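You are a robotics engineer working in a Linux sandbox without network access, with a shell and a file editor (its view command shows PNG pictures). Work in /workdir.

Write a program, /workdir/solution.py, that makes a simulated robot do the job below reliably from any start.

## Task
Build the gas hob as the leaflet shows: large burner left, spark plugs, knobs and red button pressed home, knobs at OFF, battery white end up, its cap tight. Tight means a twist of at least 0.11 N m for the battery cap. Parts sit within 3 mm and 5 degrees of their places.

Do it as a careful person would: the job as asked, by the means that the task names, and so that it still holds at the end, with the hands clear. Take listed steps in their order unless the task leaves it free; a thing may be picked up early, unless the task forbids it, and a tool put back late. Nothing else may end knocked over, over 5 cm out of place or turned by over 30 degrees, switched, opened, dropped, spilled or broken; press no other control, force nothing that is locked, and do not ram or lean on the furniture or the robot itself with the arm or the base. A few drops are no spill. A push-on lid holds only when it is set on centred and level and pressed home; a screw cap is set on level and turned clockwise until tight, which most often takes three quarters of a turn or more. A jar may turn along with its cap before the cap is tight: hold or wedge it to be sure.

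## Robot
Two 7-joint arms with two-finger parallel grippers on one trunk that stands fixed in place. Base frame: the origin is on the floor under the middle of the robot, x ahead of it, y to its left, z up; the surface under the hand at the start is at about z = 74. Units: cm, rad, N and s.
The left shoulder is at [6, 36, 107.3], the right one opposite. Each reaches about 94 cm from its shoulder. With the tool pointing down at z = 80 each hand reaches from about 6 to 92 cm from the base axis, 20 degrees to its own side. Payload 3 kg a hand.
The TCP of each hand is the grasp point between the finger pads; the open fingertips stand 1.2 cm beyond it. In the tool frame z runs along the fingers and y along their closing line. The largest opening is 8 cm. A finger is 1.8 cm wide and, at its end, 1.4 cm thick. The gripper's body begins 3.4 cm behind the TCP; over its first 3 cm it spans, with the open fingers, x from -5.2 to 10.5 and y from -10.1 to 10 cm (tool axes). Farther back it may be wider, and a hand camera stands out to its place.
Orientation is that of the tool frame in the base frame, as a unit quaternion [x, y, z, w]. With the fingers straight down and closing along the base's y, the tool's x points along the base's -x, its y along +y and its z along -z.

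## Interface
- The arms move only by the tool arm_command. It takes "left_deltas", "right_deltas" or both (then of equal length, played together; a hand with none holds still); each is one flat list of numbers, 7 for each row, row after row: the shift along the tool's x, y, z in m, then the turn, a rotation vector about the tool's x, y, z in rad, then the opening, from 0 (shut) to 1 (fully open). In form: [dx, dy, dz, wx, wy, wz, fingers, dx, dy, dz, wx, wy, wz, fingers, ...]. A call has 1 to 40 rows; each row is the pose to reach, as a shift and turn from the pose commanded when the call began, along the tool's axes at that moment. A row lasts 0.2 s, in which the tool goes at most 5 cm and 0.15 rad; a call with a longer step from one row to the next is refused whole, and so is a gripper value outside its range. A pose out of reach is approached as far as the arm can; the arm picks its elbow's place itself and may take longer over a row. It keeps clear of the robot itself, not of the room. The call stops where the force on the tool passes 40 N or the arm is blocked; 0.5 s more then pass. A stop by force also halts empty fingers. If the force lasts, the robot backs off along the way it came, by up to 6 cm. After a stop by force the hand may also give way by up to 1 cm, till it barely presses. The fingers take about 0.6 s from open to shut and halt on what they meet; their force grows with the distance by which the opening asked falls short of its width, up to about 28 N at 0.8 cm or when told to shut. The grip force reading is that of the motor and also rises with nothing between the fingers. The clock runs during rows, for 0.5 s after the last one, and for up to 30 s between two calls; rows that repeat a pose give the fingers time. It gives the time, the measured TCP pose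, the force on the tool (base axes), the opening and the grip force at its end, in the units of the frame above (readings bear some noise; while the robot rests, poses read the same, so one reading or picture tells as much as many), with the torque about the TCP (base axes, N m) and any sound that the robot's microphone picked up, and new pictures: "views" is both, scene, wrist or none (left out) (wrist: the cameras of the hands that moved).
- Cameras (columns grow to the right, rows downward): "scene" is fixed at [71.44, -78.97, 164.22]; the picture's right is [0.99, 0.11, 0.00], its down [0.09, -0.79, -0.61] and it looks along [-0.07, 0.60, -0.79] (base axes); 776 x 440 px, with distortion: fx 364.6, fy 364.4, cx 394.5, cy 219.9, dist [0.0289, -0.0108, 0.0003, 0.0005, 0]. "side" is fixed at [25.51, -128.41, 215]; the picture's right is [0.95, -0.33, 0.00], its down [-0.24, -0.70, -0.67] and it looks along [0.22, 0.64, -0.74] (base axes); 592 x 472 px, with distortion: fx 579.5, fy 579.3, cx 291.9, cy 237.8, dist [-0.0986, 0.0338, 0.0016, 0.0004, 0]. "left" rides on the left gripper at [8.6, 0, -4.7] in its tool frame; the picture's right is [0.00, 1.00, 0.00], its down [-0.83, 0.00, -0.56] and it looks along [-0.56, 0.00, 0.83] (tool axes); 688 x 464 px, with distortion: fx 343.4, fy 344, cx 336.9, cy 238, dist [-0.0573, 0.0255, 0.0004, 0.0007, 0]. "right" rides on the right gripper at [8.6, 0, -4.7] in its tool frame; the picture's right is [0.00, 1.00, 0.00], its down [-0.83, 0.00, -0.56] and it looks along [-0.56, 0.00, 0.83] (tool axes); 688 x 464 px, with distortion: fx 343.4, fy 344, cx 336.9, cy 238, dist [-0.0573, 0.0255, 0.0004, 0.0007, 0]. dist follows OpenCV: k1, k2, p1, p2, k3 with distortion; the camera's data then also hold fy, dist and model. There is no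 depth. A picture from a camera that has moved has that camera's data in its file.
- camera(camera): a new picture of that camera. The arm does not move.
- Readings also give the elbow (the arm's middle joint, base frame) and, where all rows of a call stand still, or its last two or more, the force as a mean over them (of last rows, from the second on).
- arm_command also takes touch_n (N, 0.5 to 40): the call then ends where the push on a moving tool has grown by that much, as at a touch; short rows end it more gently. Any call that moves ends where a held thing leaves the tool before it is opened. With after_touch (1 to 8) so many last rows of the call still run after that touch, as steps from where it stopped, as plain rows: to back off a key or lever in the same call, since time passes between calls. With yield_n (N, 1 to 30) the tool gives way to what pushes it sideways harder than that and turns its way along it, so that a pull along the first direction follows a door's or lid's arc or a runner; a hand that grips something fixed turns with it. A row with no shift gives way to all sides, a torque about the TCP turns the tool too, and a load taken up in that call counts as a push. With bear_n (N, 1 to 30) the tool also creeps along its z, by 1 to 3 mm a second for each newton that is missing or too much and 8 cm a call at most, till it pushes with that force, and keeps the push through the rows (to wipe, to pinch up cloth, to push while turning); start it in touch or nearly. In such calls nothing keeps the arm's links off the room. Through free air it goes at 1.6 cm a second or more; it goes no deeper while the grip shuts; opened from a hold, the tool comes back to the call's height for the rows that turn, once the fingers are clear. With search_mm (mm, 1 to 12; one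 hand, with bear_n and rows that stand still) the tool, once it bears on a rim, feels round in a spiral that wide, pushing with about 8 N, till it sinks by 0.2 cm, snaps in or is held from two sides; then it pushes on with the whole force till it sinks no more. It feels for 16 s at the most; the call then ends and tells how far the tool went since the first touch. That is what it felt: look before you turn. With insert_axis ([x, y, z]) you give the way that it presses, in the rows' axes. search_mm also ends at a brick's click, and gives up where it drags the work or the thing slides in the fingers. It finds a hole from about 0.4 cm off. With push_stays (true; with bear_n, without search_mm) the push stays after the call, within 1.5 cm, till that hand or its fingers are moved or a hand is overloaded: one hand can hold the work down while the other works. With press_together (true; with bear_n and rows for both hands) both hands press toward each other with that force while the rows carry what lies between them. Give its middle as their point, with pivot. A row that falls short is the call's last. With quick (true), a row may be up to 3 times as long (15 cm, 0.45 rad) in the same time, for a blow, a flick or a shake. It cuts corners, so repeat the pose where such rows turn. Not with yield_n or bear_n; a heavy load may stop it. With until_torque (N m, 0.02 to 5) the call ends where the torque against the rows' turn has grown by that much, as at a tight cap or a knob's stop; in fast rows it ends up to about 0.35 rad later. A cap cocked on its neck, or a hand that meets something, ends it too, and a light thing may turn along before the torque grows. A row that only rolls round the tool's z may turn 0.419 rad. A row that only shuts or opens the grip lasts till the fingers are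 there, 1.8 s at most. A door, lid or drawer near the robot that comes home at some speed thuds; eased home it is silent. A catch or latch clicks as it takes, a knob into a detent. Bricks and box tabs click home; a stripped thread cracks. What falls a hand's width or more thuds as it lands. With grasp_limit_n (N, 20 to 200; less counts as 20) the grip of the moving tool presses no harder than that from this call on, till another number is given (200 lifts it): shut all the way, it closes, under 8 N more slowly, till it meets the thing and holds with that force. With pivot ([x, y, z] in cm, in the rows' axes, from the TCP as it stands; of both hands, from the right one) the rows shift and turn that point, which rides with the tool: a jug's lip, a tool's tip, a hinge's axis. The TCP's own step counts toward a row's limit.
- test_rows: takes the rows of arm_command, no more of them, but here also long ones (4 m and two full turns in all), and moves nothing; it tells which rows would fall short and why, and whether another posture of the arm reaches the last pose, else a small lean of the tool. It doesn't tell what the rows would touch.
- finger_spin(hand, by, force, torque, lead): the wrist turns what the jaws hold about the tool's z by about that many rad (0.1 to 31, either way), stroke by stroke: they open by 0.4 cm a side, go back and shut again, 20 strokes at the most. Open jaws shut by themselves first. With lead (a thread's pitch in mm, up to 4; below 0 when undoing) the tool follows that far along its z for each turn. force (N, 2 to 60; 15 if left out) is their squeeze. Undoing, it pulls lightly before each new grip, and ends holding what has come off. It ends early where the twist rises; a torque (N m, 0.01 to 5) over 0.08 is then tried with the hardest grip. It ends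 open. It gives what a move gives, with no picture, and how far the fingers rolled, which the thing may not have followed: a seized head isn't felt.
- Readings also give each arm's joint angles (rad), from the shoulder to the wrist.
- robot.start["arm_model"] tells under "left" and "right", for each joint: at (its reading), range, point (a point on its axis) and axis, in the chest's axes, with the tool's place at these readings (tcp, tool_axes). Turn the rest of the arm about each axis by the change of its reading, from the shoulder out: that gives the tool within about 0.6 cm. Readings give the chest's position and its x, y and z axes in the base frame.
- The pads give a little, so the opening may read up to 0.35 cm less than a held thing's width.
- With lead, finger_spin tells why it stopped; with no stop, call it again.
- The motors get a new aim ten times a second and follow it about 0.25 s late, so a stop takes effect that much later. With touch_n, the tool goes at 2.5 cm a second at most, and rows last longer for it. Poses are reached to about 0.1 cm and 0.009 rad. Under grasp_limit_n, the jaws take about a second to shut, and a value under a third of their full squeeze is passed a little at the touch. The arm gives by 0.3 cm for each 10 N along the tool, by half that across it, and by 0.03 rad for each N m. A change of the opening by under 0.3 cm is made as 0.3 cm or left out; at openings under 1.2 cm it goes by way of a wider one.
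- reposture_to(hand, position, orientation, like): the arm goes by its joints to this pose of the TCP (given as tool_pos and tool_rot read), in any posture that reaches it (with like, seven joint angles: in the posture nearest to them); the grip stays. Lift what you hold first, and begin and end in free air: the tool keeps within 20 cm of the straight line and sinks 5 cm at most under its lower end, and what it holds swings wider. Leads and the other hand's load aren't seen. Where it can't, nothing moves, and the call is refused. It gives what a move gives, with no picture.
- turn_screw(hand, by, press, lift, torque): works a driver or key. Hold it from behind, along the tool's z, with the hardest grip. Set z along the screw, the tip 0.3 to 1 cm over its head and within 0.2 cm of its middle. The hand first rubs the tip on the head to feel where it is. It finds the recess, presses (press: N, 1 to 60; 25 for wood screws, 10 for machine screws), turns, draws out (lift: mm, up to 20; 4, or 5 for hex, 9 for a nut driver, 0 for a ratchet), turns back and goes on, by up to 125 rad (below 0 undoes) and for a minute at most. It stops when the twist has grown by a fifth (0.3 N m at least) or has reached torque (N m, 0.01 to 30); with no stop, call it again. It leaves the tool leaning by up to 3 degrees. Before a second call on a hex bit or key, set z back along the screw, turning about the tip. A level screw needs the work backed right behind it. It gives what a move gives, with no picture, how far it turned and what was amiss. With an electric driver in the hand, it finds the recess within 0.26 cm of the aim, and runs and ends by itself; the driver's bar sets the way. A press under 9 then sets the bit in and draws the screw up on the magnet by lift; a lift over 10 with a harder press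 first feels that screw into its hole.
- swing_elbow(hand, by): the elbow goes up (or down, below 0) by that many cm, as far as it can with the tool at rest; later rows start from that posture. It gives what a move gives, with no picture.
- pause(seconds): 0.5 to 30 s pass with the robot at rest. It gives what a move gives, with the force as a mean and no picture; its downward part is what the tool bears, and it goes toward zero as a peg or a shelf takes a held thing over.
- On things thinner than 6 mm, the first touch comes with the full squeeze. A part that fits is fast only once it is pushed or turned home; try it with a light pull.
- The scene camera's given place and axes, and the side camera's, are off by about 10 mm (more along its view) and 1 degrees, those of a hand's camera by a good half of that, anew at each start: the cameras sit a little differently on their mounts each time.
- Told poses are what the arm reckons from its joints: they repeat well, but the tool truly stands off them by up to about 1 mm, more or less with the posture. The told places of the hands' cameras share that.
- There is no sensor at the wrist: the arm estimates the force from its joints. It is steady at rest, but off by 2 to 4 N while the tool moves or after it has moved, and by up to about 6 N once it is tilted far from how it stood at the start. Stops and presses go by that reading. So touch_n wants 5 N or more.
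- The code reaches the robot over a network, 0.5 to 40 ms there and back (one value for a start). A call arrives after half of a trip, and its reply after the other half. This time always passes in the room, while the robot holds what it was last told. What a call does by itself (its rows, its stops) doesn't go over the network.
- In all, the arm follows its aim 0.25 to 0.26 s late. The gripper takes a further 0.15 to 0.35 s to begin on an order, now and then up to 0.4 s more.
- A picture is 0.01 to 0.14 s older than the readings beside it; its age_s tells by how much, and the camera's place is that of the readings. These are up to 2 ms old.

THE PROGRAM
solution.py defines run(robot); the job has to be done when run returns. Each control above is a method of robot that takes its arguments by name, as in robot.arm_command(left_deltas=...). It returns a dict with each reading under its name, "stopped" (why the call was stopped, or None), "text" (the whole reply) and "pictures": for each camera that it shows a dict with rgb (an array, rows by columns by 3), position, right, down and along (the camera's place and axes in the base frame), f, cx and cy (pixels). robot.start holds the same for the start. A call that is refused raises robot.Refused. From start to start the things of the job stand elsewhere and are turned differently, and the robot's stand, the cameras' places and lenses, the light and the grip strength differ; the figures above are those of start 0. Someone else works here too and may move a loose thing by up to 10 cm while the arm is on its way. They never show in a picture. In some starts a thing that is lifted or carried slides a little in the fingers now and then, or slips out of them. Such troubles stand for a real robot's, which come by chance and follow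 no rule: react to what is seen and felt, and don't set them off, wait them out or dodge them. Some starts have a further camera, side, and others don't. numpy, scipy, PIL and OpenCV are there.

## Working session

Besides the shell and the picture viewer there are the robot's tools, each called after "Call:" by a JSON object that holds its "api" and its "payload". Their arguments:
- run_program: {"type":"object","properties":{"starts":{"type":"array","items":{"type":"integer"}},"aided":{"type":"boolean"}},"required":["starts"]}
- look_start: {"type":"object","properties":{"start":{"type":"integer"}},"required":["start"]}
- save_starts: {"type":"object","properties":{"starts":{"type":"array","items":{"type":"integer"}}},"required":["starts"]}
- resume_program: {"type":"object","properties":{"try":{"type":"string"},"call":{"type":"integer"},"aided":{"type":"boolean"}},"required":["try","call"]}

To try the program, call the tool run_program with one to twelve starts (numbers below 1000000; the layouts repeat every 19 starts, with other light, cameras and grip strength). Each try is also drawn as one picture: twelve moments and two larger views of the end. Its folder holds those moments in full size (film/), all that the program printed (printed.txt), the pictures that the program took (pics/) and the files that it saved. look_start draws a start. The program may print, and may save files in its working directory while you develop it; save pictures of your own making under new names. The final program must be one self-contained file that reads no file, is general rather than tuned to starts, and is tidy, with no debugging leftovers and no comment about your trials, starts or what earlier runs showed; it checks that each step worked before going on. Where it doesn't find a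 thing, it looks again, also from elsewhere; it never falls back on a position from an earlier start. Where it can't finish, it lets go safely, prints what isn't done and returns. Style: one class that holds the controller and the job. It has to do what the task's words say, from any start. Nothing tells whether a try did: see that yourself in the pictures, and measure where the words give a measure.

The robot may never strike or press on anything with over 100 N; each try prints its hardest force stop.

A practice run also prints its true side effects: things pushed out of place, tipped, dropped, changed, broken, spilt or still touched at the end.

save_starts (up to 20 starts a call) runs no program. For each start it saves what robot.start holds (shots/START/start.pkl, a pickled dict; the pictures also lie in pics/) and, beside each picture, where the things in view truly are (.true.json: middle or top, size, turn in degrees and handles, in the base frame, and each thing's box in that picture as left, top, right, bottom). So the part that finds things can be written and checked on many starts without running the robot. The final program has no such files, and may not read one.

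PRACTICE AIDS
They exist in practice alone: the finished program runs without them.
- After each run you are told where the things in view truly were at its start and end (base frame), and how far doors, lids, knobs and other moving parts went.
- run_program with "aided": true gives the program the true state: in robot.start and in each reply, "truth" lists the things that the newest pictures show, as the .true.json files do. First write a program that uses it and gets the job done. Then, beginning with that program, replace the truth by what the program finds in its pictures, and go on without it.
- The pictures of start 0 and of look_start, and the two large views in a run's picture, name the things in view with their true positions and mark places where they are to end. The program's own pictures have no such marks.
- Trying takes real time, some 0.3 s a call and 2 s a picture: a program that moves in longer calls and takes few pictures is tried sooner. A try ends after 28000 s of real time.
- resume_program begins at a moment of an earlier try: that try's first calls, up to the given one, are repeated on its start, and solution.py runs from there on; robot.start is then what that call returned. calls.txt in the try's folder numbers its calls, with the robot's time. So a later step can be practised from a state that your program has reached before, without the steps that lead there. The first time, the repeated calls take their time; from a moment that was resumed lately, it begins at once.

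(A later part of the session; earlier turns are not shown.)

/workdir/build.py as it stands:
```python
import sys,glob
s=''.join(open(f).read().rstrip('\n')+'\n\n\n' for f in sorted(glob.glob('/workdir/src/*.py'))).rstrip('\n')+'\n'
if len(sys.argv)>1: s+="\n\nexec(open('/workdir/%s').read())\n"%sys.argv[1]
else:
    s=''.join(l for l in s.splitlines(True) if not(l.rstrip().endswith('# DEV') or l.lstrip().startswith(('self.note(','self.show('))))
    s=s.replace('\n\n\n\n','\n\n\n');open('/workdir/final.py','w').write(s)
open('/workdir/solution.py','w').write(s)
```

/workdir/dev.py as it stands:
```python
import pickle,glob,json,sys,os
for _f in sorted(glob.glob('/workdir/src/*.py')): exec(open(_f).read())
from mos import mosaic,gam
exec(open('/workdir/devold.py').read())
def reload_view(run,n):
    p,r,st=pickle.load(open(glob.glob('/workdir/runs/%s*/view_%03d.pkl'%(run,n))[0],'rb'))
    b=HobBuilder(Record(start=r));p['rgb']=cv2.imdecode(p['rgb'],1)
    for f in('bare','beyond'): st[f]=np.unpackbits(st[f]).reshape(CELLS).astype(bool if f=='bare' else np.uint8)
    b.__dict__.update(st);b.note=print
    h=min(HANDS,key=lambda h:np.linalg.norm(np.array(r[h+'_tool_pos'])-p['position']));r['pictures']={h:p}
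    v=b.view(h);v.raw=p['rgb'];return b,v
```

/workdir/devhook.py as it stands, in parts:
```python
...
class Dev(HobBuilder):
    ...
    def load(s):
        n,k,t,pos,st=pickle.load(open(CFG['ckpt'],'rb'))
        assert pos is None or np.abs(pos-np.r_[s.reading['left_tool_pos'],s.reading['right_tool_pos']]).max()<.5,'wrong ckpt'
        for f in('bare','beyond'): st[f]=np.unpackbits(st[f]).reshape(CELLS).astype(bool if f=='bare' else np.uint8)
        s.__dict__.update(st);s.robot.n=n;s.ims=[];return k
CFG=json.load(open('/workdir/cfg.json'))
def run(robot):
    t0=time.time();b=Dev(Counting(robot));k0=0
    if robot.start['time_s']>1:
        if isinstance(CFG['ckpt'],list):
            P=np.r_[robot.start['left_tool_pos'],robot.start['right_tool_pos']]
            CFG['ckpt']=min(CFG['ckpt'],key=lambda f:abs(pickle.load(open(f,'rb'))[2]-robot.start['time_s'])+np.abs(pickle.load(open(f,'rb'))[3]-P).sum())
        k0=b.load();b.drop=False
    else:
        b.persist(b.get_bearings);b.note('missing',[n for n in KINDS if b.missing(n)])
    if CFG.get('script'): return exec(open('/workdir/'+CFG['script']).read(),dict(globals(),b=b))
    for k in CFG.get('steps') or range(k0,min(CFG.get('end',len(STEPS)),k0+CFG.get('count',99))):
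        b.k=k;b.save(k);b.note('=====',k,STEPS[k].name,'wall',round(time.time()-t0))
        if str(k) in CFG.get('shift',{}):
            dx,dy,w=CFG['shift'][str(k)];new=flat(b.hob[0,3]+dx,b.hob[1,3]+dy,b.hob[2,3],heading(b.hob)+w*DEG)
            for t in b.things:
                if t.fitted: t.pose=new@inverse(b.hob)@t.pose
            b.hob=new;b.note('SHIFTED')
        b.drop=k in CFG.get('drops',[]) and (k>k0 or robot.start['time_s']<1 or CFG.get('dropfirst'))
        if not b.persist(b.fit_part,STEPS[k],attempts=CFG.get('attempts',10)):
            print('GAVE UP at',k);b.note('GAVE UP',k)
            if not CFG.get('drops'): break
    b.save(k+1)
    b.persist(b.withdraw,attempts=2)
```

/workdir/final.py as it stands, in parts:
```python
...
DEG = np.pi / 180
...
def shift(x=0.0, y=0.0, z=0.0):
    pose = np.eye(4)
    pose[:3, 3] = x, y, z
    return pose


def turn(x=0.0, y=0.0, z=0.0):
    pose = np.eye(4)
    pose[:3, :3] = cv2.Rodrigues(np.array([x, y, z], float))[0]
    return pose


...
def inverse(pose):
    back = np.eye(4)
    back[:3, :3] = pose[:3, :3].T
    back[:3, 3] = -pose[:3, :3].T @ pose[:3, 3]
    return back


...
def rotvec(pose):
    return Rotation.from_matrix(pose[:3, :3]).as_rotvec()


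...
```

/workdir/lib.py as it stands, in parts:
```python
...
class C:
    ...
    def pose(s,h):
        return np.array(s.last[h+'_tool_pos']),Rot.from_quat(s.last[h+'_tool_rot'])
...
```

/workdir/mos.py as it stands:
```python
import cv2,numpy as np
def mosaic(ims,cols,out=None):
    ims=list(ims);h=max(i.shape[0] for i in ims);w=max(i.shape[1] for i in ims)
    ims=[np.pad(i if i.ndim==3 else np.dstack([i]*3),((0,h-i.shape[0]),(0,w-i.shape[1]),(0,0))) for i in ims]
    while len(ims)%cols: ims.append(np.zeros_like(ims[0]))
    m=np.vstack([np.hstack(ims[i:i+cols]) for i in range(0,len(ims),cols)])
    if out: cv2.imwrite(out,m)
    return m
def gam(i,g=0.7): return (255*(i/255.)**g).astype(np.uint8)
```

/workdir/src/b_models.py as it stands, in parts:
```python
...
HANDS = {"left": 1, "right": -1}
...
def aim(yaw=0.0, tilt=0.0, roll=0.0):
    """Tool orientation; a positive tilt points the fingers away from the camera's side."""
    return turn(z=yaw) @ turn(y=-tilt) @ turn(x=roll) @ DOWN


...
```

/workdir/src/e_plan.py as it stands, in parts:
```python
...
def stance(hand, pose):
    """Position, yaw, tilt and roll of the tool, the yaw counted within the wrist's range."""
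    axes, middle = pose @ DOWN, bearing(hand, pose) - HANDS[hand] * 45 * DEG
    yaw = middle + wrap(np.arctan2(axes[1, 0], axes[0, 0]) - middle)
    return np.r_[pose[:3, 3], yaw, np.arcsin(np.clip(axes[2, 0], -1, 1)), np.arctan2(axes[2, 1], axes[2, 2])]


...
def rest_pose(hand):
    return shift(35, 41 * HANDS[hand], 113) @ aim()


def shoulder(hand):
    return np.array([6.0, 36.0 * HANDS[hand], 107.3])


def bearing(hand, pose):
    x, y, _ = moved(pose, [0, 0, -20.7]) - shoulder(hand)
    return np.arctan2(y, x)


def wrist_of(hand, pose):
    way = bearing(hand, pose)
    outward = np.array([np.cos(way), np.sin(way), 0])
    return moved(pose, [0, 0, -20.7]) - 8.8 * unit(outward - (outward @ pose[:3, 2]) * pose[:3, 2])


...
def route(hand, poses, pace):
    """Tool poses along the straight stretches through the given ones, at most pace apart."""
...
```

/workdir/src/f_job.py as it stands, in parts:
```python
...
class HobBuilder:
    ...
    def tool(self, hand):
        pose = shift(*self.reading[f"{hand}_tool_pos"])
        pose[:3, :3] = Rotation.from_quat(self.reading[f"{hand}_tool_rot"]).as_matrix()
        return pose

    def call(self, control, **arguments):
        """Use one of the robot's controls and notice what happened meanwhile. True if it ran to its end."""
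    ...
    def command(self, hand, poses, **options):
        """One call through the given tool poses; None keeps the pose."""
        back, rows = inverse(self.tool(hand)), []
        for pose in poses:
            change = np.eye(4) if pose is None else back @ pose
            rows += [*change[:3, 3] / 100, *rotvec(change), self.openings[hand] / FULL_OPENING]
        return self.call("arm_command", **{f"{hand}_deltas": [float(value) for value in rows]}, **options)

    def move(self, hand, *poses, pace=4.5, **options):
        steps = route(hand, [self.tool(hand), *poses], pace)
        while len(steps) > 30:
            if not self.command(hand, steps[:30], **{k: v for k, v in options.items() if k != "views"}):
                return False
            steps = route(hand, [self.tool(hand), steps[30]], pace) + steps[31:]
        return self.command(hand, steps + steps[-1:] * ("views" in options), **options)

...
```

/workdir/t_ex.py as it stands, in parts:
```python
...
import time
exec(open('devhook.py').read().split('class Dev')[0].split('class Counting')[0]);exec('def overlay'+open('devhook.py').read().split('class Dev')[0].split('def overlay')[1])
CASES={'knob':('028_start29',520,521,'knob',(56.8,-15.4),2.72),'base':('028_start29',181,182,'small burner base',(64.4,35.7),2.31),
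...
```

```bash
cd /workdir && cp -r src src_v2 && cat > kin.py <<'E'
import glob,pickle,re
from dev import *
np.set_printoptions(suppress=True,linewidth=220,precision=2)
def bend(hand,pose):
    way=bearing(hand,pose);x,y,z=wrist_of(hand,pose)-shoulder(hand)
    span=np.linalg.norm([x,y,z])
    pitch=np.arctan2(z,np.hypot(x,y))-np.arccos(np.clip((39.28**2+span**2-32.66**2)/(2*39.28*span),-1,1))-0.212
    out,side,down=(turn(z=-way)@pose)[:3,2]
    return np.pi/2+pitch-np.arctan2(out,-down),np.arcsin(side),span
if __name__=='__main__':
    rows=[]
    for d in sorted(glob.glob('runs/03*')+glob.glob('runs/02[4-9]*')):
        for f in sorted(glob.glob(d+'/view_*.pkl')):
            p,r,st=pickle.load(open(f,'rb'))
            h=min(HANDS,key=lambda h:np.linalg.norm(np.array(r[h+'_tool_pos'])-p['position']))
            T=shift(*r[h+'_tool_pos']);T[:3,:3]=Rotation.from_quat(r[h+'_tool_rot']).as_matrix()
            rows.append((d[5:],int(f[-7:-4]),h,stance(h,T),bend(h,T),np.array(r[h+'_joint angles'])))
    pickle.dump(rows,open('kin.pkl','wb'))
    print(len(rows))
    B=np.array([r[4] for r in rows]);J=np.array([r[5] for r in rows])
    ok=(np.abs(J[:,2])<.3)&(J[:,5]>.5)&(np.abs(B[:,1])<.1)
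    print('err',np.percentile(J[ok,5]-B[ok,0],[1,50,99]))
    last=None
    for r in rows:
        bad=r[5][5]<.25 or abs(r[5][0])>1.7 or abs(r[5][2])>1.7 or r[4][0]<.2
        if bad and not (last and last[0]==r[0] and last[2]==r[2] and r[1]-last[1]<12 and r[5][5]<0 and last[5][5]<0): print(r[0],r[1],r[2][0],(r[3]*[1,1,1,57.3,57.3,57.3]).round(0),np.array(r[4]),r[5])
        if bad: last=r
E
time python3 kin.py | cut -c1-170
```

```text
3145
err [-0.    0.    0.02]
024_start24 6 r [ 49. -12.  90.   0.  20.  -1.] [ 0.15 -0.19 34.53] [ 0.24  0.08  0.21  2.57 -0.76  0.25  1.16]
024_start24 181 l [ 40.   8.  85. -45.  10.  -0.] [ 0.14 -0.02 32.13] [ 0.57  0.13  0.12  2.7   0.03  0.14 -0.12]
024_start25 84 r [ 57. -50.  85. -15.  20.  -0.] [-0.01  0.   38.06] [-0.26  0.3  -0.    2.51  0.09 -0.01 -0.09]
024_start25 134 r [ 63. -37.  84. -15.  20.   0.] [ 0.05 -0.09 42.13] [ 0.38  0.41 -0.33  2.36  0.27  0.06  0.09]
024_start25 182 l [ 51.  11.  84. -30.  10.   0.] [ 0.22 -0.   39.07] [ 0.43  0.27  0.06  2.47 -0.05  0.23  0.03]
024_start25 199 r [62. -4. 85. 16. 20.  0.] [ 0.19 -0.09 50.02] [ 1.15  0.65 -0.58  2.03  0.73  0.29 -0.25]
024_start26 153 r [ 57. -44.  84. -15.  10.   0.] [ 0.23 -0.02 39.52] [ 0.1   0.29 -0.23  2.45  0.17  0.24 -0.01]
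024_start26 217 l [55. 53. 84. 15. 10. -0.] [ 0.23 -0.02 39.66] [-0.26  0.29 -0.07  2.45  0.16  0.24 -0.22]
025_start26 247 r [ 50. -13.  85. -87. -40.   0.] [ 0.17  0.69 38.07] [ 0.48  0.27 -0.13  2.39  1.31  0.73  0.74]
027_start27 92 l [ 46.  35.  85. -45.  20.   0.] [-0.   -0.27 26.69] [ 1.7  -0.23 -1.69  2.84  0.58  0.03 -1.38]
027_start27 149 l [54. 31. 85.  0. 20. -0.] [-0.1   0.04 33.42] [ 0.85  0.33 -0.54  2.52  1.27  0.04 -0.9 ]
027_start27 186 r [ 43. -17.  84.  30.  10.  -0.] [ 0.09  0.01 29.35] [ 0.48  0.09 -0.    2.79  0.09  0.09 -0.13]
027_start28 130 r [ 50. -42.  85. -15.  10.  -0.] [ 0.14 -0.02 32.61] [ 0.    0.14 -0.14  2.68 -0.03  0.14  0.15]
027_start28 211 l [51. 18. 84.  0. 10. -0.] [ 0.21  0.06 36.57] [ 0.25  0.22  0.09  2.55 -0.34  0.23  0.66]
028_start29 53 l [ 50.  -1.  86. -36.  20.  -0.] [ 0.07  0.02 42.7 ] [ 0.47  0.39  0.15  2.33 -0.51  0.1   0.48]
028_start29 470 r [ 48. -25.  84.  15.  10.   0.] [ 0.13  0.   31.82] [ 0.33  0.13 -0.06  2.71  0.05  0.13 -0.04]
028_start29 488 l [ 61.  -2.  85. -12.  20.  -0.] [ 0.24  0.15 51.64] [ 0.95  0.59 -0.33  2.01  0.08  0.24  0.42]
028_start29 505 r [ 61. -19.  85.  18.  30.  -0.] [-0.22  0.01 40.75] [ 0.37  0.43 -0.19  2.37 -0.61 -0.22  0.53]
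028_start29 632 r [ 57. -15.  86.   0.  20.  -0.] [ 0.08 -0.14 40.13] [ 0.22  0.32  0.09  2.38 -0.83  0.17  1.1 ]
028_start29 913 r [ 69. -52.  84.  -0.  25.  -0.] [ 0.04  0.12 49.39] [-0.48  0.58  0.24  2.1   0.04  0.05 -0.35]
028_start30 61 l [ 54.  20.  83. -15.  10.  -0.] [ 0.19  0.   38.66] [ 0.15  0.3   0.13  2.48 -0.19  0.2   0.19]
028_start30 78 r [ 64.   6.  92. -20.  23.  25.] [ 0.06 -0.07 52.89] [ 0.77  0.54 -0.14  1.97 -0.05  0.06  0.98]
028_start30 113 r [ 52. -24.  84.   0.  11.  -0.] [ 0.17 -0.05 35.6 ] [ 0.06  0.21  0.15  2.57 -0.39  0.19  0.58]
028_start30 189 l [50. 42. 85. 15. 10. -0.] [ 0.15  0.02 32.57] [-0.24  0.13  0.08  2.68 -0.17  0.16  0.27]
028_start30 304 l [ 54.  20.  85. -15.  10.  -0.] [ 0.22  0.   38.6 ] [ 0.17  0.26  0.13  2.49 -0.14  0.23  0.17]
028_start30 333 r [ 54. -17.  84.  15.  10.   0.] [ 0.22 -0.02 39.23] [ 0.33  0.27  0.03  2.47 -0.1   0.23  0.19]
028_start30 413 l [ 58.  28.  83. -30.  10.  -0.] [ 0.24 -0.07 41.04] [-0.22  0.36  0.33  2.4  -0.15  0.24 -0.3 ]
028_start30 604 l [ 62.  -1.  85. -15.  25.   0.] [ 0.12  0.16 51.15] [ 0.77  0.58 -0.22  2.03 -0.28  0.13  0.62]
028_start30 632 l [  56.    1.   85. -168.  -28.   -0.] [ 0.17  0.39 47.23] [ 0.17  0.54  0.48  2.07 -1.28  0.6  -1.28]
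028_start30 638 l [ 62.  -1.  85. -30.  20.  -0.] [ 0.22  0.02 51.89] [ 0.37  0.58  0.18  1.99 -0.39  0.24  0.35]
028_start30 639 l [ 61.   0.  86. -29.  42.  -1.] [-0.39  0.04 47.07] [ 0.89  0.65 -0.4   2.17 -0.39 -0.41  0.57]
028_start30 652 l [ 61.   0.  87. -29.  49.  -1.] [-0.57  0.05 45.99] [ 0.74  0.63 -0.16  2.23  0.   -0.57  0.14]
028_start30 653 l [ 61.   0.  86. -28.  25.  -1.] [ 0.06  0.02 48.81] [ 0.61  0.51 -0.04  2.13 -0.05  0.06  0.14]
028_start30 664 l [ 61.   0.  86. -28.  25.  -1.] [ 0.08  0.03 48.97] [ 0.62  0.51 -0.05  2.12 -0.05  0.07  0.15]
028_start30 668 l [ 53.  -9.  85. -30.  25.   0.] [ 0.05  0.12 48.64] [ 1.    0.55 -0.24  2.13 -0.09  0.05  0.39]
029_start29 153 r [ 54.  24.  85. 180. -49.  -0.] [ 0.16 -0.73 60.72] [ 0.68  0.9   0.42  1.5  -1.58  0.91 -1.11]
029_start29 203 r [ 59. -39.  84. -70.   0.  -0.] [ 0.52 -0.   44.69] [-2.3  -0.53  2.29  2.24  0.68  0.65  0.71]
029_start29 212 r [ 70. -22.  98.   0. -20.  -0.] [ 1.5   0.06 65.23] [-2.4  -0.81  2.32  1.31  0.56  1.61 -0.09]
029_start29 213 r [ 74. -29.  92.  30. -25.   0.] [ 1.61 -0.15 68.94] [-2.56 -1.06  2.33  1.03  0.46  1.67 -0.62]
029_start29 214 r [ 66. -30.  91.   0.   5.   0.] [ 0.61 -0.01 49.45] [-2.06 -0.62  2.12  2.05  0.76  0.78 -0.39]
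029_start29 216 r [ 71. -26.  91.   3.  -4.  -0.] [ 0.97  0.01 58.49] [-2.56 -0.6   2.65  1.71  0.33  1.   -0.09]
029_start29 221 r [ 72. -19.  86.  34.  -0.  -0.] [ 0.83 -0.   59.73] [-2.31 -0.82  2.44  1.62  0.62  0.94 -0.68]
029_start29 227 r [ 72. -19.  90.  33.  -0.  -0.] [ 0.88 -0.   59.69] [-2.24 -0.79  2.35  1.63  0.64  1.   -0.69]
029_start29 229 r [ 62. -52.  85. -15.  -0.   0.] [ 0.61  0.   49.61] [-2.54 -0.69  2.23  2.05  0.78  0.8  -0.53]
029_start29 236 r [ 61. -12.  98.   0. -20.   0.] [ 1.37  0.12 59.79] [-2.19 -0.56  2.44  1.63  0.44  1.45  0.12]
029_start29 237 r [ 59. -12. 109.  30. -25.   0.] [ 1.75 -0.03 63.62] [-2.14 -0.48  2.4   1.44  0.21  1.77 -0.27]
029_start29 238 r [ 47.  -5. 105. -30.   5.   0.] [ 0.96 -0.08 45.47] [-1.77  0.14  2.46  2.25 -0.21  0.98  1.33]
029_start29 239 r [ 60. -15.  91.  69.   0.  -0.] [ 0.73  0.   49.83] [-2.1  -0.41  2.45  2.08  0.37  0.78 -1.09]
029_start29 244 r [71. -1. 85. 33. -0.  0.] [ 0.94  0.   65.26] [-2.19 -1.    2.46  1.31  0.66  1.06 -0.39]
029_start29 252 r [71. -1. 90. 33.  0.  0.] [ 1.02  0.   65.16] [-2.16 -0.92  2.42  1.32  0.62  1.13 -0.38]
029_start29 273 r [ 63.  18.  85. -37.  10.  -0.] [ 1.05 -0.17 68.95] [-1.97 -1.15  2.47  1.03  0.48  1.1   1.27]
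029_start29 280 r [ 72. -19.  85.  18.  10.   0.] [ 0.52  0.02 56.22] [-2.28 -0.77  2.47  1.77  0.76  0.67 -0.53]
029_start29 289 r [ 72. -19.  91.  19.  10.   0.] [ 0.63  0.02 56.21] [-2.17 -0.72  2.32  1.78  0.75  0.78 -0.52]
030_start30 210 l [50. 42. 85.  5. 10. -0.] [ 0.16 -0.02 32.62] [-0.27  0.13  0.12  2.69  0.01  0.16 -0.07]
033_start30 253 l [  66.   28.   85. -198.  -30.    0.] [-0.15 -0.11 43.93] [-0.28  0.53  0.24  2.19 -1.06 -0.1  -2.48]
033_start30 393 r [ 54. -17.  85.  15.  10.  -0.] [ 0.23 -0.02 39.34] [ 0.35  0.28  0.02  2.46 -0.11  0.23  0.2 ]
033_start30 421 r [ 53.  -9.  86. 155. -38.  -0.] [ 0.04 -0.6  39.69] [ 0.36  0.32  0.24  2.32 -1.43  0.63 -0.87]
033_start30 432 r [ 56. -20.  85.  19.  20.  -0.] [-0.02  0.01 37.77] [ 0.11  0.31  0.11  2.5  -0.46 -0.01  0.34]
033_start30 438 r [ 62. -10.  85.  16.  20.  -0.] [ 0.14 -0.06 47.16] [ 0.33  0.47  0.07  2.17 -0.45  0.17  0.54]
033_start30 445 r [ 62. -10.  90.  16.  22.  -1.] [ 0.18 -0.09 46.31] [ 0.34  0.37  0.07  2.2  -0.41  0.21  0.52]
033_start30 534 l [ 50.   1.  86. -58.  20.  -0.] [ 0.1  -0.14 41.95] [ 0.95  0.36 -0.21  2.31  0.87  0.21 -1.07]
033_start30 801 l [50. 37. 85. -6. 20.  0.] [-0.16 -0.05 29.01] [-0.25  0.18  0.04  2.75 -0.68 -0.15  0.38]
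033_start30 815 l [60. 38. 84.  7. 20.  0.] [-0.01  0.03 38.98] [-0.36  0.35  0.2   2.41 -0.83  0.06  0.75]
033_start30 840 l [65. 46. 83.  1. 15. -0.] [ 0.21 -0.05 46.92] [-0.54  0.51  0.32  2.18 -0.37  0.23  0.08]
034_start36 110 l [54. 36. 85. -0. 10.  0.] [ 0.2   0.01 36.29] [ 0.18  0.2  -0.15  2.57  0.11  0.2  -0.07]
034_start36 154 r [ 67. -14.  85.  15.  20.   0.] [ 0.19 -0.03 49.93] [ 0.07  0.54  0.24  2.06 -0.52  0.23  0.49]
034_start36 249 r [ 49. -16.  84.  -0.  10.   0.] [ 0.2  -0.08 35.7 ] [ 0.47  0.2  -0.05  2.58 -0.29  0.21  0.7 ]
034_start36 266 l [45. 35. 84.  0. 10.  0.] [ 0.07  0.01 27.52] [ 0.04  0.05 -0.03  2.85 -0.05  0.07  0.07]
034_start36 313 r [46. -5. 84. 27. 10.  0.] [ 0.22 -0.03 38.28] [ 0.46  0.26  0.17  2.49 -0.28  0.23  0.4 ]
034_start36 354 r [ 50. -23.  85.  -5.  19.   0.] [-0.08 -0.14 31.28] [ 0.68  0.21 -0.52  2.64 -0.94 -0.02  1.21]
034_start36 367 r [ 50. -31.  85. -22.  30.   0.] [-0.29 -0.3  28.72] [ 1.38  0.48 -1.26  2.77 -0.59 -0.28  1.25]
034_start36 382 r [ 56. -14.  91.   1.  30.  -1.] [-0.01 -0.26 38.03] [ 1.27  0.27 -0.9   2.48 -0.58  0.03  1.02]
034_start36 534 r [ 54. -42.  85. 180. -46.   0.] [-0.84  0.13 31.05] [-1.39  0.56  1.09  2.46 -2.85  0.35 -0.88]
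034_start36 540 r [56. -5. 84. -0. 45. -1.] [-0.42 -0.5  41.86] [-0.68  1.32  1.32  2.3  -2.37  1.34  1.83]
034_start36 615 r [ 62.  -5. 101.  -0. -10.  -0.] [ 1.27  0.07 60.97] [-2.1  -0.53  2.45  1.58  0.41  1.33  0.25]
034_start36 642 l [53. 38. 84.  5. 20. -0.] [-0.13  0.01 32.  ] [ 0.03  0.21 -0.09  2.7  -0.11 -0.12  0.14]
034_start36 675 l [64. 40. 83. -0. 20. -0.] [ 0.02 -0.04 43.03] [-0.17  0.43  0.09  2.34  0.01  0.02 -0.11]
034_start36 683 l [64. 40. 85.  8. 20.  0.] [ 0.06  0.04 43.35] [-0.05  0.41 -0.04  2.32 -0.18  0.07  0.24]
034_start37 6 r [ 52. -15.  90.  -0.  20.   0.] [ 0.13 -0.17 35.54] [ 0.25  0.11  0.13  2.54 -0.72  0.21  1.06]
034_start37 39 r [ 44. -29.  85.  79.  25.  -0.] [ 0.19  0.43 27.91] [ 0.16  0.02 -0.02  2.74  1.09  0.46 -2.24]
034_start37 56 l [  40.  -34.   85. -240.  -46.    0.] [-0.24  0.05 58.75] [ 0.57  1.    0.59  1.48 -1.88  0.25 -1.7 ]
034_start37 63 l [ 52. -10.  84.  -4.  44.  -0.] [-0.16  0.56 48.59] [ 1.7   0.88 -0.93  2.11 -0.48 -0.03  1.55]
034_start37 517 r [42. -5. 84. 25. 10.  0.] [ 0.19 -0.05 36.08] [ 0.19  0.24  0.45  2.54 -0.56  0.24  0.72]
034_start37 563 r [44. -2. 84. -1. 10. -0.] [ 0.3  -0.12 40.19] [-1.47 -0.45  2.3   2.41  0.56  0.37  0.41]
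034_start37 568 r [ 52. -19.  85.  11.  10.  -0.] [ 0.2  -0.03 36.56] [-1.93 -0.31  2.4   2.52  0.62  0.27 -0.27]
034_start37 573 r [ 52. -19.  84.  11.  10.  -0.] [ 0.21 -0.03 37.05] [-1.9  -0.35  2.37  2.5   0.69  0.29 -0.32]
034_start37 578 r [ 52. -19.  84.  11.  10.  -0.] [ 0.2  -0.03 37.01] [-1.89 -0.35  2.36  2.5   0.72  0.29 -0.34]
034_start37 588 r [44. -4. 83. -0.  5.  0.] [ 0.34 -0.06 39.82] [-1.48 -0.47  2.28  2.4   0.69  0.45  0.24]
034_start37 590 r [ 58. -11. 101.   0. -10.  -0.] [ 1.19  0.07 54.92] [-1.75 -0.47  2.04  1.85  0.49  1.29  0.11]
034_start37 592 r [ 43.  -4.  98.   0. -20.   0.] [ 1.15  0.2  47.34] [-1.79 -0.12  2.42  2.17  0.3   1.18  0.47]
034_start37 593 r [ 47.  -3.  86.  30. -25.  -0.] [ 1.16  0.05 53.23] [-1.86 -0.59  2.47  1.93  0.41  1.23 -0.15]
034_start37 594 r [44. -8. 86. 90.  5. -0.] [ 0.39  0.07 37.82] [-1.79 -0.24  2.47  2.49  0.51  0.45 -1.34]
034_start37 595 r [44. -4. 84.  6. 10. -0.] [ 0.26 -0.1  38.3 ] [-1.38 -0.47  2.2   2.45  0.74  0.37  0.11]
034_start37 600 r [ 52. -19.  85.  10.  10.   0.] [ 0.2  -0.02 36.53] [-1.78 -0.38  2.27  2.5   0.82  0.32 -0.41]
034_start37 607 r [ 52. -19.  85.  11.  10.   0.] [ 0.2  -0.03 37.03] [-1.78 -0.4   2.27  2.48  0.83  0.33 -0.42]
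034_start37 612 r [ 52. -19.  85.  10.  11.   1.] [ 0.17 -0.02 36.72] [-1.8  -0.39  2.29  2.49  0.86  0.3  -0.44]
034_start37 622 r [44. -4. 84. -0.  5.  0.] [ 0.35 -0.06 39.96] [-1.4  -0.51  2.2   2.39  0.76  0.5   0.19]
034_start37 624 r [ 58. -11. 101.   0. -10.  -0.] [ 1.18  0.07 54.71] [-1.72 -0.48  2.01  1.87  0.5   1.28  0.1 ]
034_start37 626 r [ 43.  -4.  98.  -0. -20.   0.] [ 1.15  0.21 47.42] [-1.71 -0.13  2.34  2.17  0.32  1.19  0.46]
034_start37 627 r [ 47.  -3.  86.  30. -25.   0.] [ 1.16  0.06 53.39] [-1.87 -0.58  2.49  1.93  0.41  1.23 -0.14]
034_start37 628 r [44. -7. 86. 90.  5. -0.] [ 0.4   0.07 38.15] [-1.79 -0.24  2.48  2.48  0.5   0.46 -1.32]
034_start37 647 r [39.  6. 85. 64.  0.  0.] [ 0.54  0.   44.98] [-1.57 -0.42  2.49  2.25  0.46  0.59 -0.54]
034_start37 657 r [ 58. -11. 101.   0. -10.   0.] [ 1.18  0.07 54.66] [-1.68 -0.53  1.94  1.86  0.56  1.31  0.05]
036_start38 22 l [ 54.  -3.  87. -44.  20.   0.] [ 0.17 -0.02 46.68] [ 0.43  0.43  0.22  2.2  -0.26  0.18  0.1 ]
036_start38 39 r [ 56. -10.  87.  31.  20.  -0.] [ 0.08  0.03 40.98] [ 0.13  0.33  0.28  2.4  -0.37  0.09  0.2 ]
036_start38 147 r [ 70. -36.  85.  -0.  20.   0.] [ 0.16  0.   49.42] [-0.11  0.53  0.09  2.1  -0.19  0.17  0.14]
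036_start38 261 r [62. -9. 85. 29. 20. -0.] [ 0.14  0.02 47.83] [ 0.24  0.5   0.18  2.15 -0.29  0.15  0.15]
036_start38 272 r [ 60. -20.  84. -30.  20.  -0.] [ 0.2  -0.28 43.59] [ 1.02  0.51 -0.65  2.32  0.05  0.21  0.94]
036_start39 183 l [48. 40. 84. -0. 10.  0.] [ 0.11 -0.01 30.06] [ 0.18  0.1  -0.22  2.76  0.22  0.11 -0.25]
036_start39 197 r [ 48. -22.  85.  15.  10.   0.] [ 0.13 -0.01 32.13] [ 0.21  0.14  0.1   2.7  -0.13  0.13  0.16]
036_start39 253 r [ 56. -28.  86.   0.  30.   0.] [-0.32 -0.09 33.61] [ 0.85  0.39 -0.8   2.61 -0.63 -0.34  0.82]
036_start39 268 r [59. -9. 91. -5. 30.  0.] [ 0.09 -0.3  42.71] [ 1.36  0.41 -0.86  2.35 -0.09  0.1   0.78]
036_start40 196 r [40. -8. 84. 30. 10.  0.] [ 0.14 -0.03 32.16] [ 0.36  0.14  0.26  2.69 -0.34  0.15  0.42]
036_start40 208 r [ 46. -11.  84.  45.  10.   0.] [ 0.18  0.05 35.52] [ 0.11  0.22  0.39  2.59 -0.16  0.19 -0.14]
036_start56 6 r [ 51. -15.  90.   0.  20.  -0.] [ 0.13 -0.17 34.52] [ 0.2   0.09  0.17  2.57 -0.74  0.21  1.07]
036_start56 174 l [49. 35. 84.  0. 10. -0.] [ 0.12  0.   30.83] [ 0.23  0.11 -0.18  2.74  0.12  0.12 -0.06]
036_start56 239 r [ 52. -19.  85.  11.  10.   0.] [ 0.2  -0.02 36.79] [ 0.04  0.23  0.27  2.54 -0.32  0.22  0.41]
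037_start41 6 r [ 62. -20.  90.   0.  20.  -0.] [ 0.19 -0.11 43.47] [ 0.18  0.29  0.06  2.3  -0.47  0.23  0.67]
037_start41 216 r [ 72. -24.  89.   9.  30.  -0.] [-0.   -0.02 49.05] [ 0.34  0.51 -0.11  2.1   0.36  0.01 -0.26]
037_start41 221 r [ 72. -24.  94.   9.  30.  -0.] [ 0.1  -0.02 48.81] [ 0.42  0.4  -0.21  2.12  0.31  0.11 -0.2 ]
037_start42 5 r [ 47. -13.  90.  -0.  20.   0.] [ 0.12 -0.19 32.09] [ 0.18  0.03  0.26  2.64 -0.8   0.21  1.2 ]
037_start42 207 r [ 46. -34.  84.  30.  10.   0.] [ 0.13  0.09 28.88] [ 0.13  0.07 -0.02  2.78  0.48  0.15 -0.89]
037_start42 253 l [41.  7. 85.  9. 20.  0.] [ 0.11  0.29 33.21] [ 1.2   0.19 -0.53  2.6  -0.84  0.23  1.68]
037_start42 264 l [ 46.  18.  84. -75.  20.  -0.] [ 0.06 -0.3  31.59] [ 0.43  0.46 -0.34  2.26 -2.1  -0.55  1.04]
037_start42 291 l [ 43.  23.  90. -40.  11.   2.] [ 0.27 -0.04 26.71] [ 1.24  0.3  -1.1   2.35 -2.49 -0.56  2.09]
037_start42 325 l [ 41.  26.  93. -36.  13.   3.] [ 0.32 -0.03 23.91] [ 1.68  0.26 -1.61  2.45 -2.48 -0.56  2.09]
037_start43 5 r [ 49. -13.  90.   0.  20.  -0.] [ 0.14 -0.19 33.98] [ 0.24  0.07  0.19  2.59 -0.76  0.23  1.14]
037_start43 199 l [ 40.   8.  84. -45.  10.  -0.] [ 0.13 -0.02 32.13] [ 0.59  0.14  0.1   2.7   0.02  0.12 -0.11]
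037_start43 265 l [ 42.   1.  85. -30.  20.  -0.] [-0.05  0.09 35.58] [ 0.51  0.28  0.11  2.48 -1.07  0.06  1.14]
037_start43 274 l [42. 10. 84. 15. 20. -0.] [ 0.06  0.3  32.  ] [-0.88  1.29  1.46  2.58 -1.85  1.41  2.01]
037_start43 276 l [ 41.  10.  98.  -0. -20.  -0.] [ 1.13 -0.19 42.56] [-0.95  1.14  1.71  2.29 -0.81  1.48  1.28]
037_start44 86 r [ 57. -50.  85. -15.  20.  -0.] [-0.01  0.01 38.17] [-0.21  0.3  -0.03  2.5   0.22 -0.   -0.2 ]
037_start44 99 r [ 56. -46.  85. -21.  20.  -0.] [-0.02 -0.07 36.44] [ 0.15  0.28 -0.3   2.56  0.14 -0.02  0.09]
037_start44 152 r [ 63. -37.  85. -15.  20.   0.] [ 0.05 -0.09 41.97] [ 0.26  0.39 -0.26  2.37  0.01  0.05  0.29]
037_start44 210 l [ 50.  11.  84. -30.  10.  -0.] [ 0.22 -0.   38.88] [ 0.43  0.27  0.07  2.48 -0.06  0.22  0.02]
037_start44 226 r [63. -4. 85. 17. 20.  0.] [ 0.19 -0.08 50.06] [ 1.14  0.65 -0.58  2.02  0.75  0.29 -0.27]
037_start44 281 l [57. 14. 84. -3. 25.  0.] [-0.08  0.18 39.58] [ 0.87  0.41 -0.51  2.43 -0.54 -0.06  0.92]
037_start44 304 l [62.  5. 86.  2. 48.  1.] [-0.36  0.51 45.65] [ 1.51  0.89 -0.97  2.24 -0.04 -0.25  1.05]
037_start45 141 r [ 67. -26.  83.  -0.  20.   0.] [ 0.1  -0.06 47.33] [ 0.62  0.56 -0.38  2.15  0.6   0.15 -0.25]
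037_start45 225 l [55. 53. 84. 15. 10.  0.] [ 0.23 -0.01 39.52] [-0.22  0.28 -0.1   2.46  0.15  0.23 -0.2 ]
037_start45 265 r [58. -2. 86. -4. 30. -0.] [ 0.06 -0.36 46.16] [ 0.83  0.75 -0.07  1.58  2.45 -0.57 -1.73]
037_start45 293 r [ 51. -21.  94.  -3.  18.   1.] [ 0.28 -0.11 33.84] [ 0.36  0.27  0.07  2.04  2.88 -0.57 -2.48]
037_start46 109 l [ 46.  35.  85. -45.  20.  -0.] [ 0.01 -0.28 26.82] [ 1.69 -0.23 -1.68  2.83  0.61  0.04 -1.42]
037_start46 116 l [ 54.  10.  82. -45.  21.  -1.] [-0.07 -0.13 39.73] [ 2.85 -0.85 -2.12  2.04  1.81 -0.57 -2.36]
real	0m10.643s
user	0m3.078s
sys	0m3.291s
```

```bash
cd /workdir && python3 - <<'E'
import re
s=open('devhook.py').read()
if "CFG.get('early')" not in s:
    s=s.replace("    if robot.start['time_s']>1:\n","    if CFG.get('early'): return exec(open('/workdir/'+CFG['early']).read(),dict(globals(),b=b,robot=robot))\n    if robot.start['time_s']>1:\n")
    open('devhook.py','w').write(s)
E
cat > x_flip.py <<'E'
log=open('x.txt','w')
def P(x,y,z,yaw=0,tilt=0): return shift(x,y,z)@aim(yaw*DEG,tilt*DEG)
def rows_of(hand,poses):
    back,rows=inverse(b.tool(hand)),[]
    for p in poses:
        c=back@p;rows+=[*c[:3,3]/100,*rotvec(c),1]
    return [float(v) for v in rows]
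def say(tag,hand): print(tag,round(b.reading['time_s'],1),(stance(hand,b.tool(hand))*[1,1,1,57.3,57.3,57.3]).round(1),b.reading[hand+'_joint angles'],b.reading['stopped'],file=log,flush=True)
def test(hand,poses):
    t=time.time()
    try: r=robot.test_rows(**{hand+'_deltas':rows_of(hand,poses)});print('TEST',len(poses),round(time.time()-t,2),{k:v for k,v in r.items() if k!='pictures'},file=log,flush=True)
    except robot.Refused as e: print('REFUSED',e,file=log,flush=True)
def repose(hand,pose,like):
    t=time.time()
    try:
        b.call('reposture_to',hand=hand,position=[float(v) for v in pose[:3,3]],orientation=[float(v) for v in Rotation.from_matrix(pose[:3,:3]).as_quat()],like=like)
        print('REPOSE',round(time.time()-t,2),[l for l in b.reading['text'].splitlines() if not re.match(r'(left|right)[_ ]|chest|time_s',l)],file=log,flush=True)
    except Setback as e: print(e,file=log,flush=True)
    say('reposed',hand)
for h in HANDS: b.move(h,shift(z=6)@b.tool(h),rest_pose(h));say('rest',h)
h='right'
b.move(h,P(50.4,-12.7,95,93.3,29.9),P(50.4,-12.7,85.5,93.3,29.9));say('at',h)
way=route(h,[b.tool(h),P(57.9,-2.4,87,-4.5,30.3)],3)
test(h,way)
test(h,way+route(h,[way[-1],P(57.9,-2.4,100,-4.5,30.3),rest_pose(h)],4.5))
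b.command(h,way);say('carried',h)
test(h,route(h,[b.tool(h),P(57.9,-2.4,100,-4.5,30.3),rest_pose(h)],4.5))
b.move(h,shift(z=14)@b.tool(h));say('lifted',h)
repose(h,rest_pose(h),robot.start[h+'_joint angles'])
h='left'
b.move(h,P(45.8,35.5,95,-45,20),P(45.8,35.5,85.2,-45,20));say('at',h)
b.move(h,P(45.8,35.5,78.5,-45,20),pace=1);say('low',h)
way=route(h,[b.tool(h),P(45.8,35.5,81,-45,20),P(50,18,84,-45,20),P(70,-18,87,-46,20)],3)
test(h,way)
b.command(h,way);say('carried',h)
b.move(h,shift(z=14)@b.tool(h));say('lifted',h)
repose(h,rest_pose(h),robot.start[h+'_joint angles'])
E
echo '{"early":"x_flip.py"}' > cfg.json; python3 build.py devhook.py
```

```text
(no output)
```

Call:
{"api": "run_program", "payload": {"starts": [46], "aided": true}}

```text
start 46: the program ran to its end; ended at 37 s after 15 calls; force stops 0; side effects: none; picture: runs/038_start46/film.png
truly, at the start (base frame, cm): gas hob middle [69.0, -8.9, 78.2], turned -91.0 degrees; drip bowl middle [52.8, 21.0, 74.7], turned -95.0 degrees; large burner base middle [41.4, -55.2, 75.2], turned -29.0 degrees; large flame ring middle [61.1, 42.7, 74.5], turned 128.0 degrees; large burner cap middle [49.7, -58.0, 74.6], turned -3.0 degrees; pan support middle [77.5, 21.3, 76.7], turned -79.0 degrees; knob bezel middle [38.5, 16.9, 74.4], turned -32.0 degrees; drip bowl middle [49.2, -38.2, 74.7], turned -14.0 degrees; small burner base middle [45.8, 35.1, 75.2], turned -94.0 degrees; small flame ring middle [72.5, -54.6, 74.5], turned 155.0 degrees; small burner cap middle [54.2, 31.5, 74.6], turned -163.0 degrees; pan support middle [69.8, -40.9, 76.7], turned -157.0 degrees; knob bezel middle [42.9, -17.3, 74.4], turned 6.0 degrees; igniter battery middle [50.3, 6.3, 76.5],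 turned -97.0 degrees; spark plug middle [50.9, -3.4, 76.1], turned -83.0 degrees; hob knob middle [41.6, -2.2, 75.2], turned 86.0 degrees
truly, at the end (base frame, cm): gas hob middle [69.0, -8.9, 78.2], turned -91.0 degrees; drip bowl middle [52.8, 21.0, 74.7], turned -95.0 degrees; large burner base middle [41.4, -55.2, 75.2], turned -29.0 degrees; large flame ring middle [61.1, 42.7, 74.5], turned 128.0 degrees; large burner cap middle [49.7, -58.0, 74.6], turned -3.0 degrees; pan support middle [77.5, 21.3, 76.7], turned -79.0 degrees; knob bezel middle [38.5, 16.9, 74.4], turned -32.0 degrees; drip bowl middle [49.2, -38.2, 74.7], turned -14.0 degrees; small burner base middle [45.8, 35.1, 75.2], turned -94.0 degrees; small flame ring middle [72.5, -54.6, 74.5], turned 155.0 degrees; small burner cap middle [54.2, 31.5, 74.6], turned -163.0 degrees; pan support middle [69.8, -40.9, 76.7], turned -157.0 degrees; knob bezel middle [42.9, -17.3, 74.4], turned 6.0 degrees; igniter battery middle [50.3, 6.3, 76.5], turned -97.0 degrees; spark plug middle [50.9, -3.4, 76.1], turned -83.0 degrees; hob knob middle [41.6, -2.2, 75.2], turned 86.0 degrees
```

```bash
cd /workdir && cut -c1-900 $(ls -d runs/* | tail -1)/x.txt
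```

```text
rest 2.8 [ 35.   41.  113.    0.    0.1  -0.3] [0.22, -0.911, -0.304, 2.651, -0.237, 1.382, 0.075] None
rest 5.7 [ 35.1 -40.9 113.1  -0.    0.    0. ] [-0.058, -0.864, -0.084, 2.653, -0.066, 1.353, -0.099] None
at 10.8 [ 50.4 -12.8  85.5  93.   29.9  -0.1] [0.904, 0.283, -0.489, 2.393, 1.204, 0.66, -2.227] None
TEST 13 0.96 {'stopped': None, 'text': 'every row is in reach', 'every row is in reach': '', 'truth': [{'name': 'gas hob', 'centre': [69.0, -8.9, 78.2], 'size': [36.0, 23.4, 8.4], 'yaw': -91.0, 'tilt': 0, 'foot_top_z': [74.0, 82.4]}, {'name': 'drip bowl', 'centre': [52.8, 21.0, 74.7], 'size': [10.9, 10.9, 1.4], 'yaw': -95.0, 'tilt': 0, 'foot_top_z': [74.0, 75.4]}, {'name': 'large burner base', 'centre': [41.4, -55.2, 75.2], 'size': [5.2, 5.2, 2.4], 'yaw': -29.0, 'tilt': 0, 'foot_top_z': [74.0, 76.4]}, {'name': 'large flame ring', 'centre': [61.1, 42.7, 74.5], 'size': [5.5, 5.5, 1.1], 'yaw': 128.0, 'tilt': 0, 'foot_top_z': [74.0, 75.1]}, {'name': 'large burner cap', 'centre': [49.7, -58.0, 74.6], 'size': [5.8, 5.8, 1.2], 'yaw': -3.0, 'tilt': 0, 'foot_top_z': [74.0, 75.1]}, {'name': 'pan support', 'centre': [77.5, 21.3, 76.7], 'size': [14.0, 14.0, 5.4], 'yaw': -79.0, 'tilt': 0, 'foot_top_z
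TEST 27 0.21 {'stopped': None, 'text': 'every row is in reach', 'every row is in reach': '', 'truth': [{'name': 'gas hob', 'centre': [69.0, -8.9, 78.2], 'size': [36.0, 23.4, 8.4], 'yaw': -91.0, 'tilt': 0, 'foot_top_z': [74.0, 82.4]}, {'name': 'drip bowl', 'centre': [52.8, 21.0, 74.7], 'size': [10.9, 10.9, 1.4], 'yaw': -95.0, 'tilt': 0, 'foot_top_z': [74.0, 75.4]}, {'name': 'large burner base', 'centre': [41.4, -55.2, 75.2], 'size': [5.2, 5.2, 2.4], 'yaw': -29.0, 'tilt': 0, 'foot_top_z': [74.0, 76.4]}, {'name': 'large flame ring', 'centre': [61.1, 42.7, 74.5], 'size': [5.5, 5.5, 1.1], 'yaw': 128.0, 'tilt': 0, 'foot_top_z': [74.0, 75.1]}, {'name': 'large burner cap', 'centre': [49.7, -58.0, 74.6], 'size': [5.8, 5.8, 1.2], 'yaw': -3.0, 'tilt': 0, 'foot_top_z': [74.0, 75.1]}, {'name': 'pan support', 'centre': [77.5, 21.3, 76.7], 'size': [14.0, 14.0, 5.4], 'yaw': -79.0, 'tilt': 0, 'foot_top_z
carried 13.9 [57.8 -2.4 87.  -4.3 30.3 -0. ] [1.695, 0.853, -0.997, 2.145, 0.997, 0.267, 0.131] None
TEST 14 0.18 {'stopped': None, 'text': 'every row is in reach', 'every row is in reach': '', 'truth': [{'name': 'gas hob', 'centre': [69.0, -8.9, 78.2], 'size': [36.0, 23.4, 8.4], 'yaw': -91.0, 'tilt': 0, 'foot_top_z': [74.0, 82.4]}, {'name': 'drip bowl', 'centre': [52.8, 21.0, 74.7], 'size': [10.9, 10.9, 1.4], 'yaw': -95.0, 'tilt': 0, 'foot_top_z': [74.0, 75.4]}, {'name': 'large burner base', 'centre': [41.4, -55.2, 75.2], 'size': [5.2, 5.2, 2.4], 'yaw': -29.0, 'tilt': 0, 'foot_top_z': [74.0, 76.4]}, {'name': 'large flame ring', 'centre': [61.1, 42.7, 74.5], 'size': [5.5, 5.5, 1.1], 'yaw': 128.0, 'tilt': 0, 'foot_top_z': [74.0, 75.1]}, {'name': 'large burner cap', 'centre': [49.7, -58.0, 74.6], 'size': [5.8, 5.8, 1.2], 'yaw': -3.0, 'tilt': 0, 'foot_top_z': [74.0, 75.1]}, {'name': 'pan support',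 'centre': [77.5, 21.3, 76.7], 'size': [14.0, 14.0, 5.4], 'yaw': -79.0, 'tilt': 0, 'foot_top_z
lifted 15.5 [ 57.8  -2.4 101.1  -4.   30.4  -0.1] [1.979, 0.766, -1.412, 2.168, 0.773, 0.531, 0.229] None
REPOSE 3.06 []
reposed 19.9 [ 35.  -41.  113.    0.1   0.1  -0. ] [-0.15, -0.866, -0.017, 2.658, -0.012, 1.347, -0.159] None
at 22.9 [ 45.8  35.6  85.2 -45.1  20.1  -0.1] [1.621, -0.288, -1.747, 2.862, 0.08, 0.019, -1.031] None
low 24.8 [ 45.8  35.4  78.5 -45.2  20.1  -0. ] [2.225, -0.456, -2.356, 2.806, 0.117, -0.192, -1.119] None
TEST 22 0.84 {'stopped': None, 'text': 'left hand would fall short: row 20, 21, 22 (row 20: joint 1, 2 at its end (1 is at the shoulder); short by 3.2 cm and 0.0 rad; another posture of the arm reaches the last pose)', 'left hand would fall short': 'row 20, 21, 22 (row 20: joint 1, 2 at its end (1 is at the shoulder); short by 3.2 cm and 0.0 rad; another posture of the arm reaches the last pose)', 'truth': [{'name': 'gas hob', 'centre': [69.0, -8.9, 78.2], 'size': [36.0, 23.4, 8.4], 'yaw': -91.0, 'tilt': 0, 'foot_top_z': [74.0, 82.4]}, {'name': 'drip bowl', 'centre': [52.8, 21.0, 74.7], 'size': [10.9, 10.9, 1.4], 'yaw': -95.0, 'tilt': 0, 'foot_top_z': [74.0, 75.4]}, {'name': 'large burner base', 'centre': [41.4, -55.2, 75.2], 'size': [5.2, 5.2, 2.4], 'yaw': -29.0, 'tilt': 0, 'foot_top_z': [74.0, 76.4]}, {'name': 'large flame ring', 'centre': [61.1, 42.7, 74.5], 'size': [5.5, 5.5, 1.1], '
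carried 30.1 [ 65.9  -9.9  86.2 -45.6  19.9  -0.1] [2.857, -1.724, -1.529, 1.529, -1.876, 1.292, 0.461] None
lifted 31.4 [ 66.   -9.8  98.  -45.5  20.2  -0. ] [2.857, -1.421, -1.545, 1.517, -1.576, 1.288, 0.463] None
REPOSE 3.94 []
reposed 37.0 [ 35.   41.  113.   -0.2   0.3  -0.2] [-0.147, -0.866, -0.019, 2.658, -0.01, 1.346, -0.161] None
```

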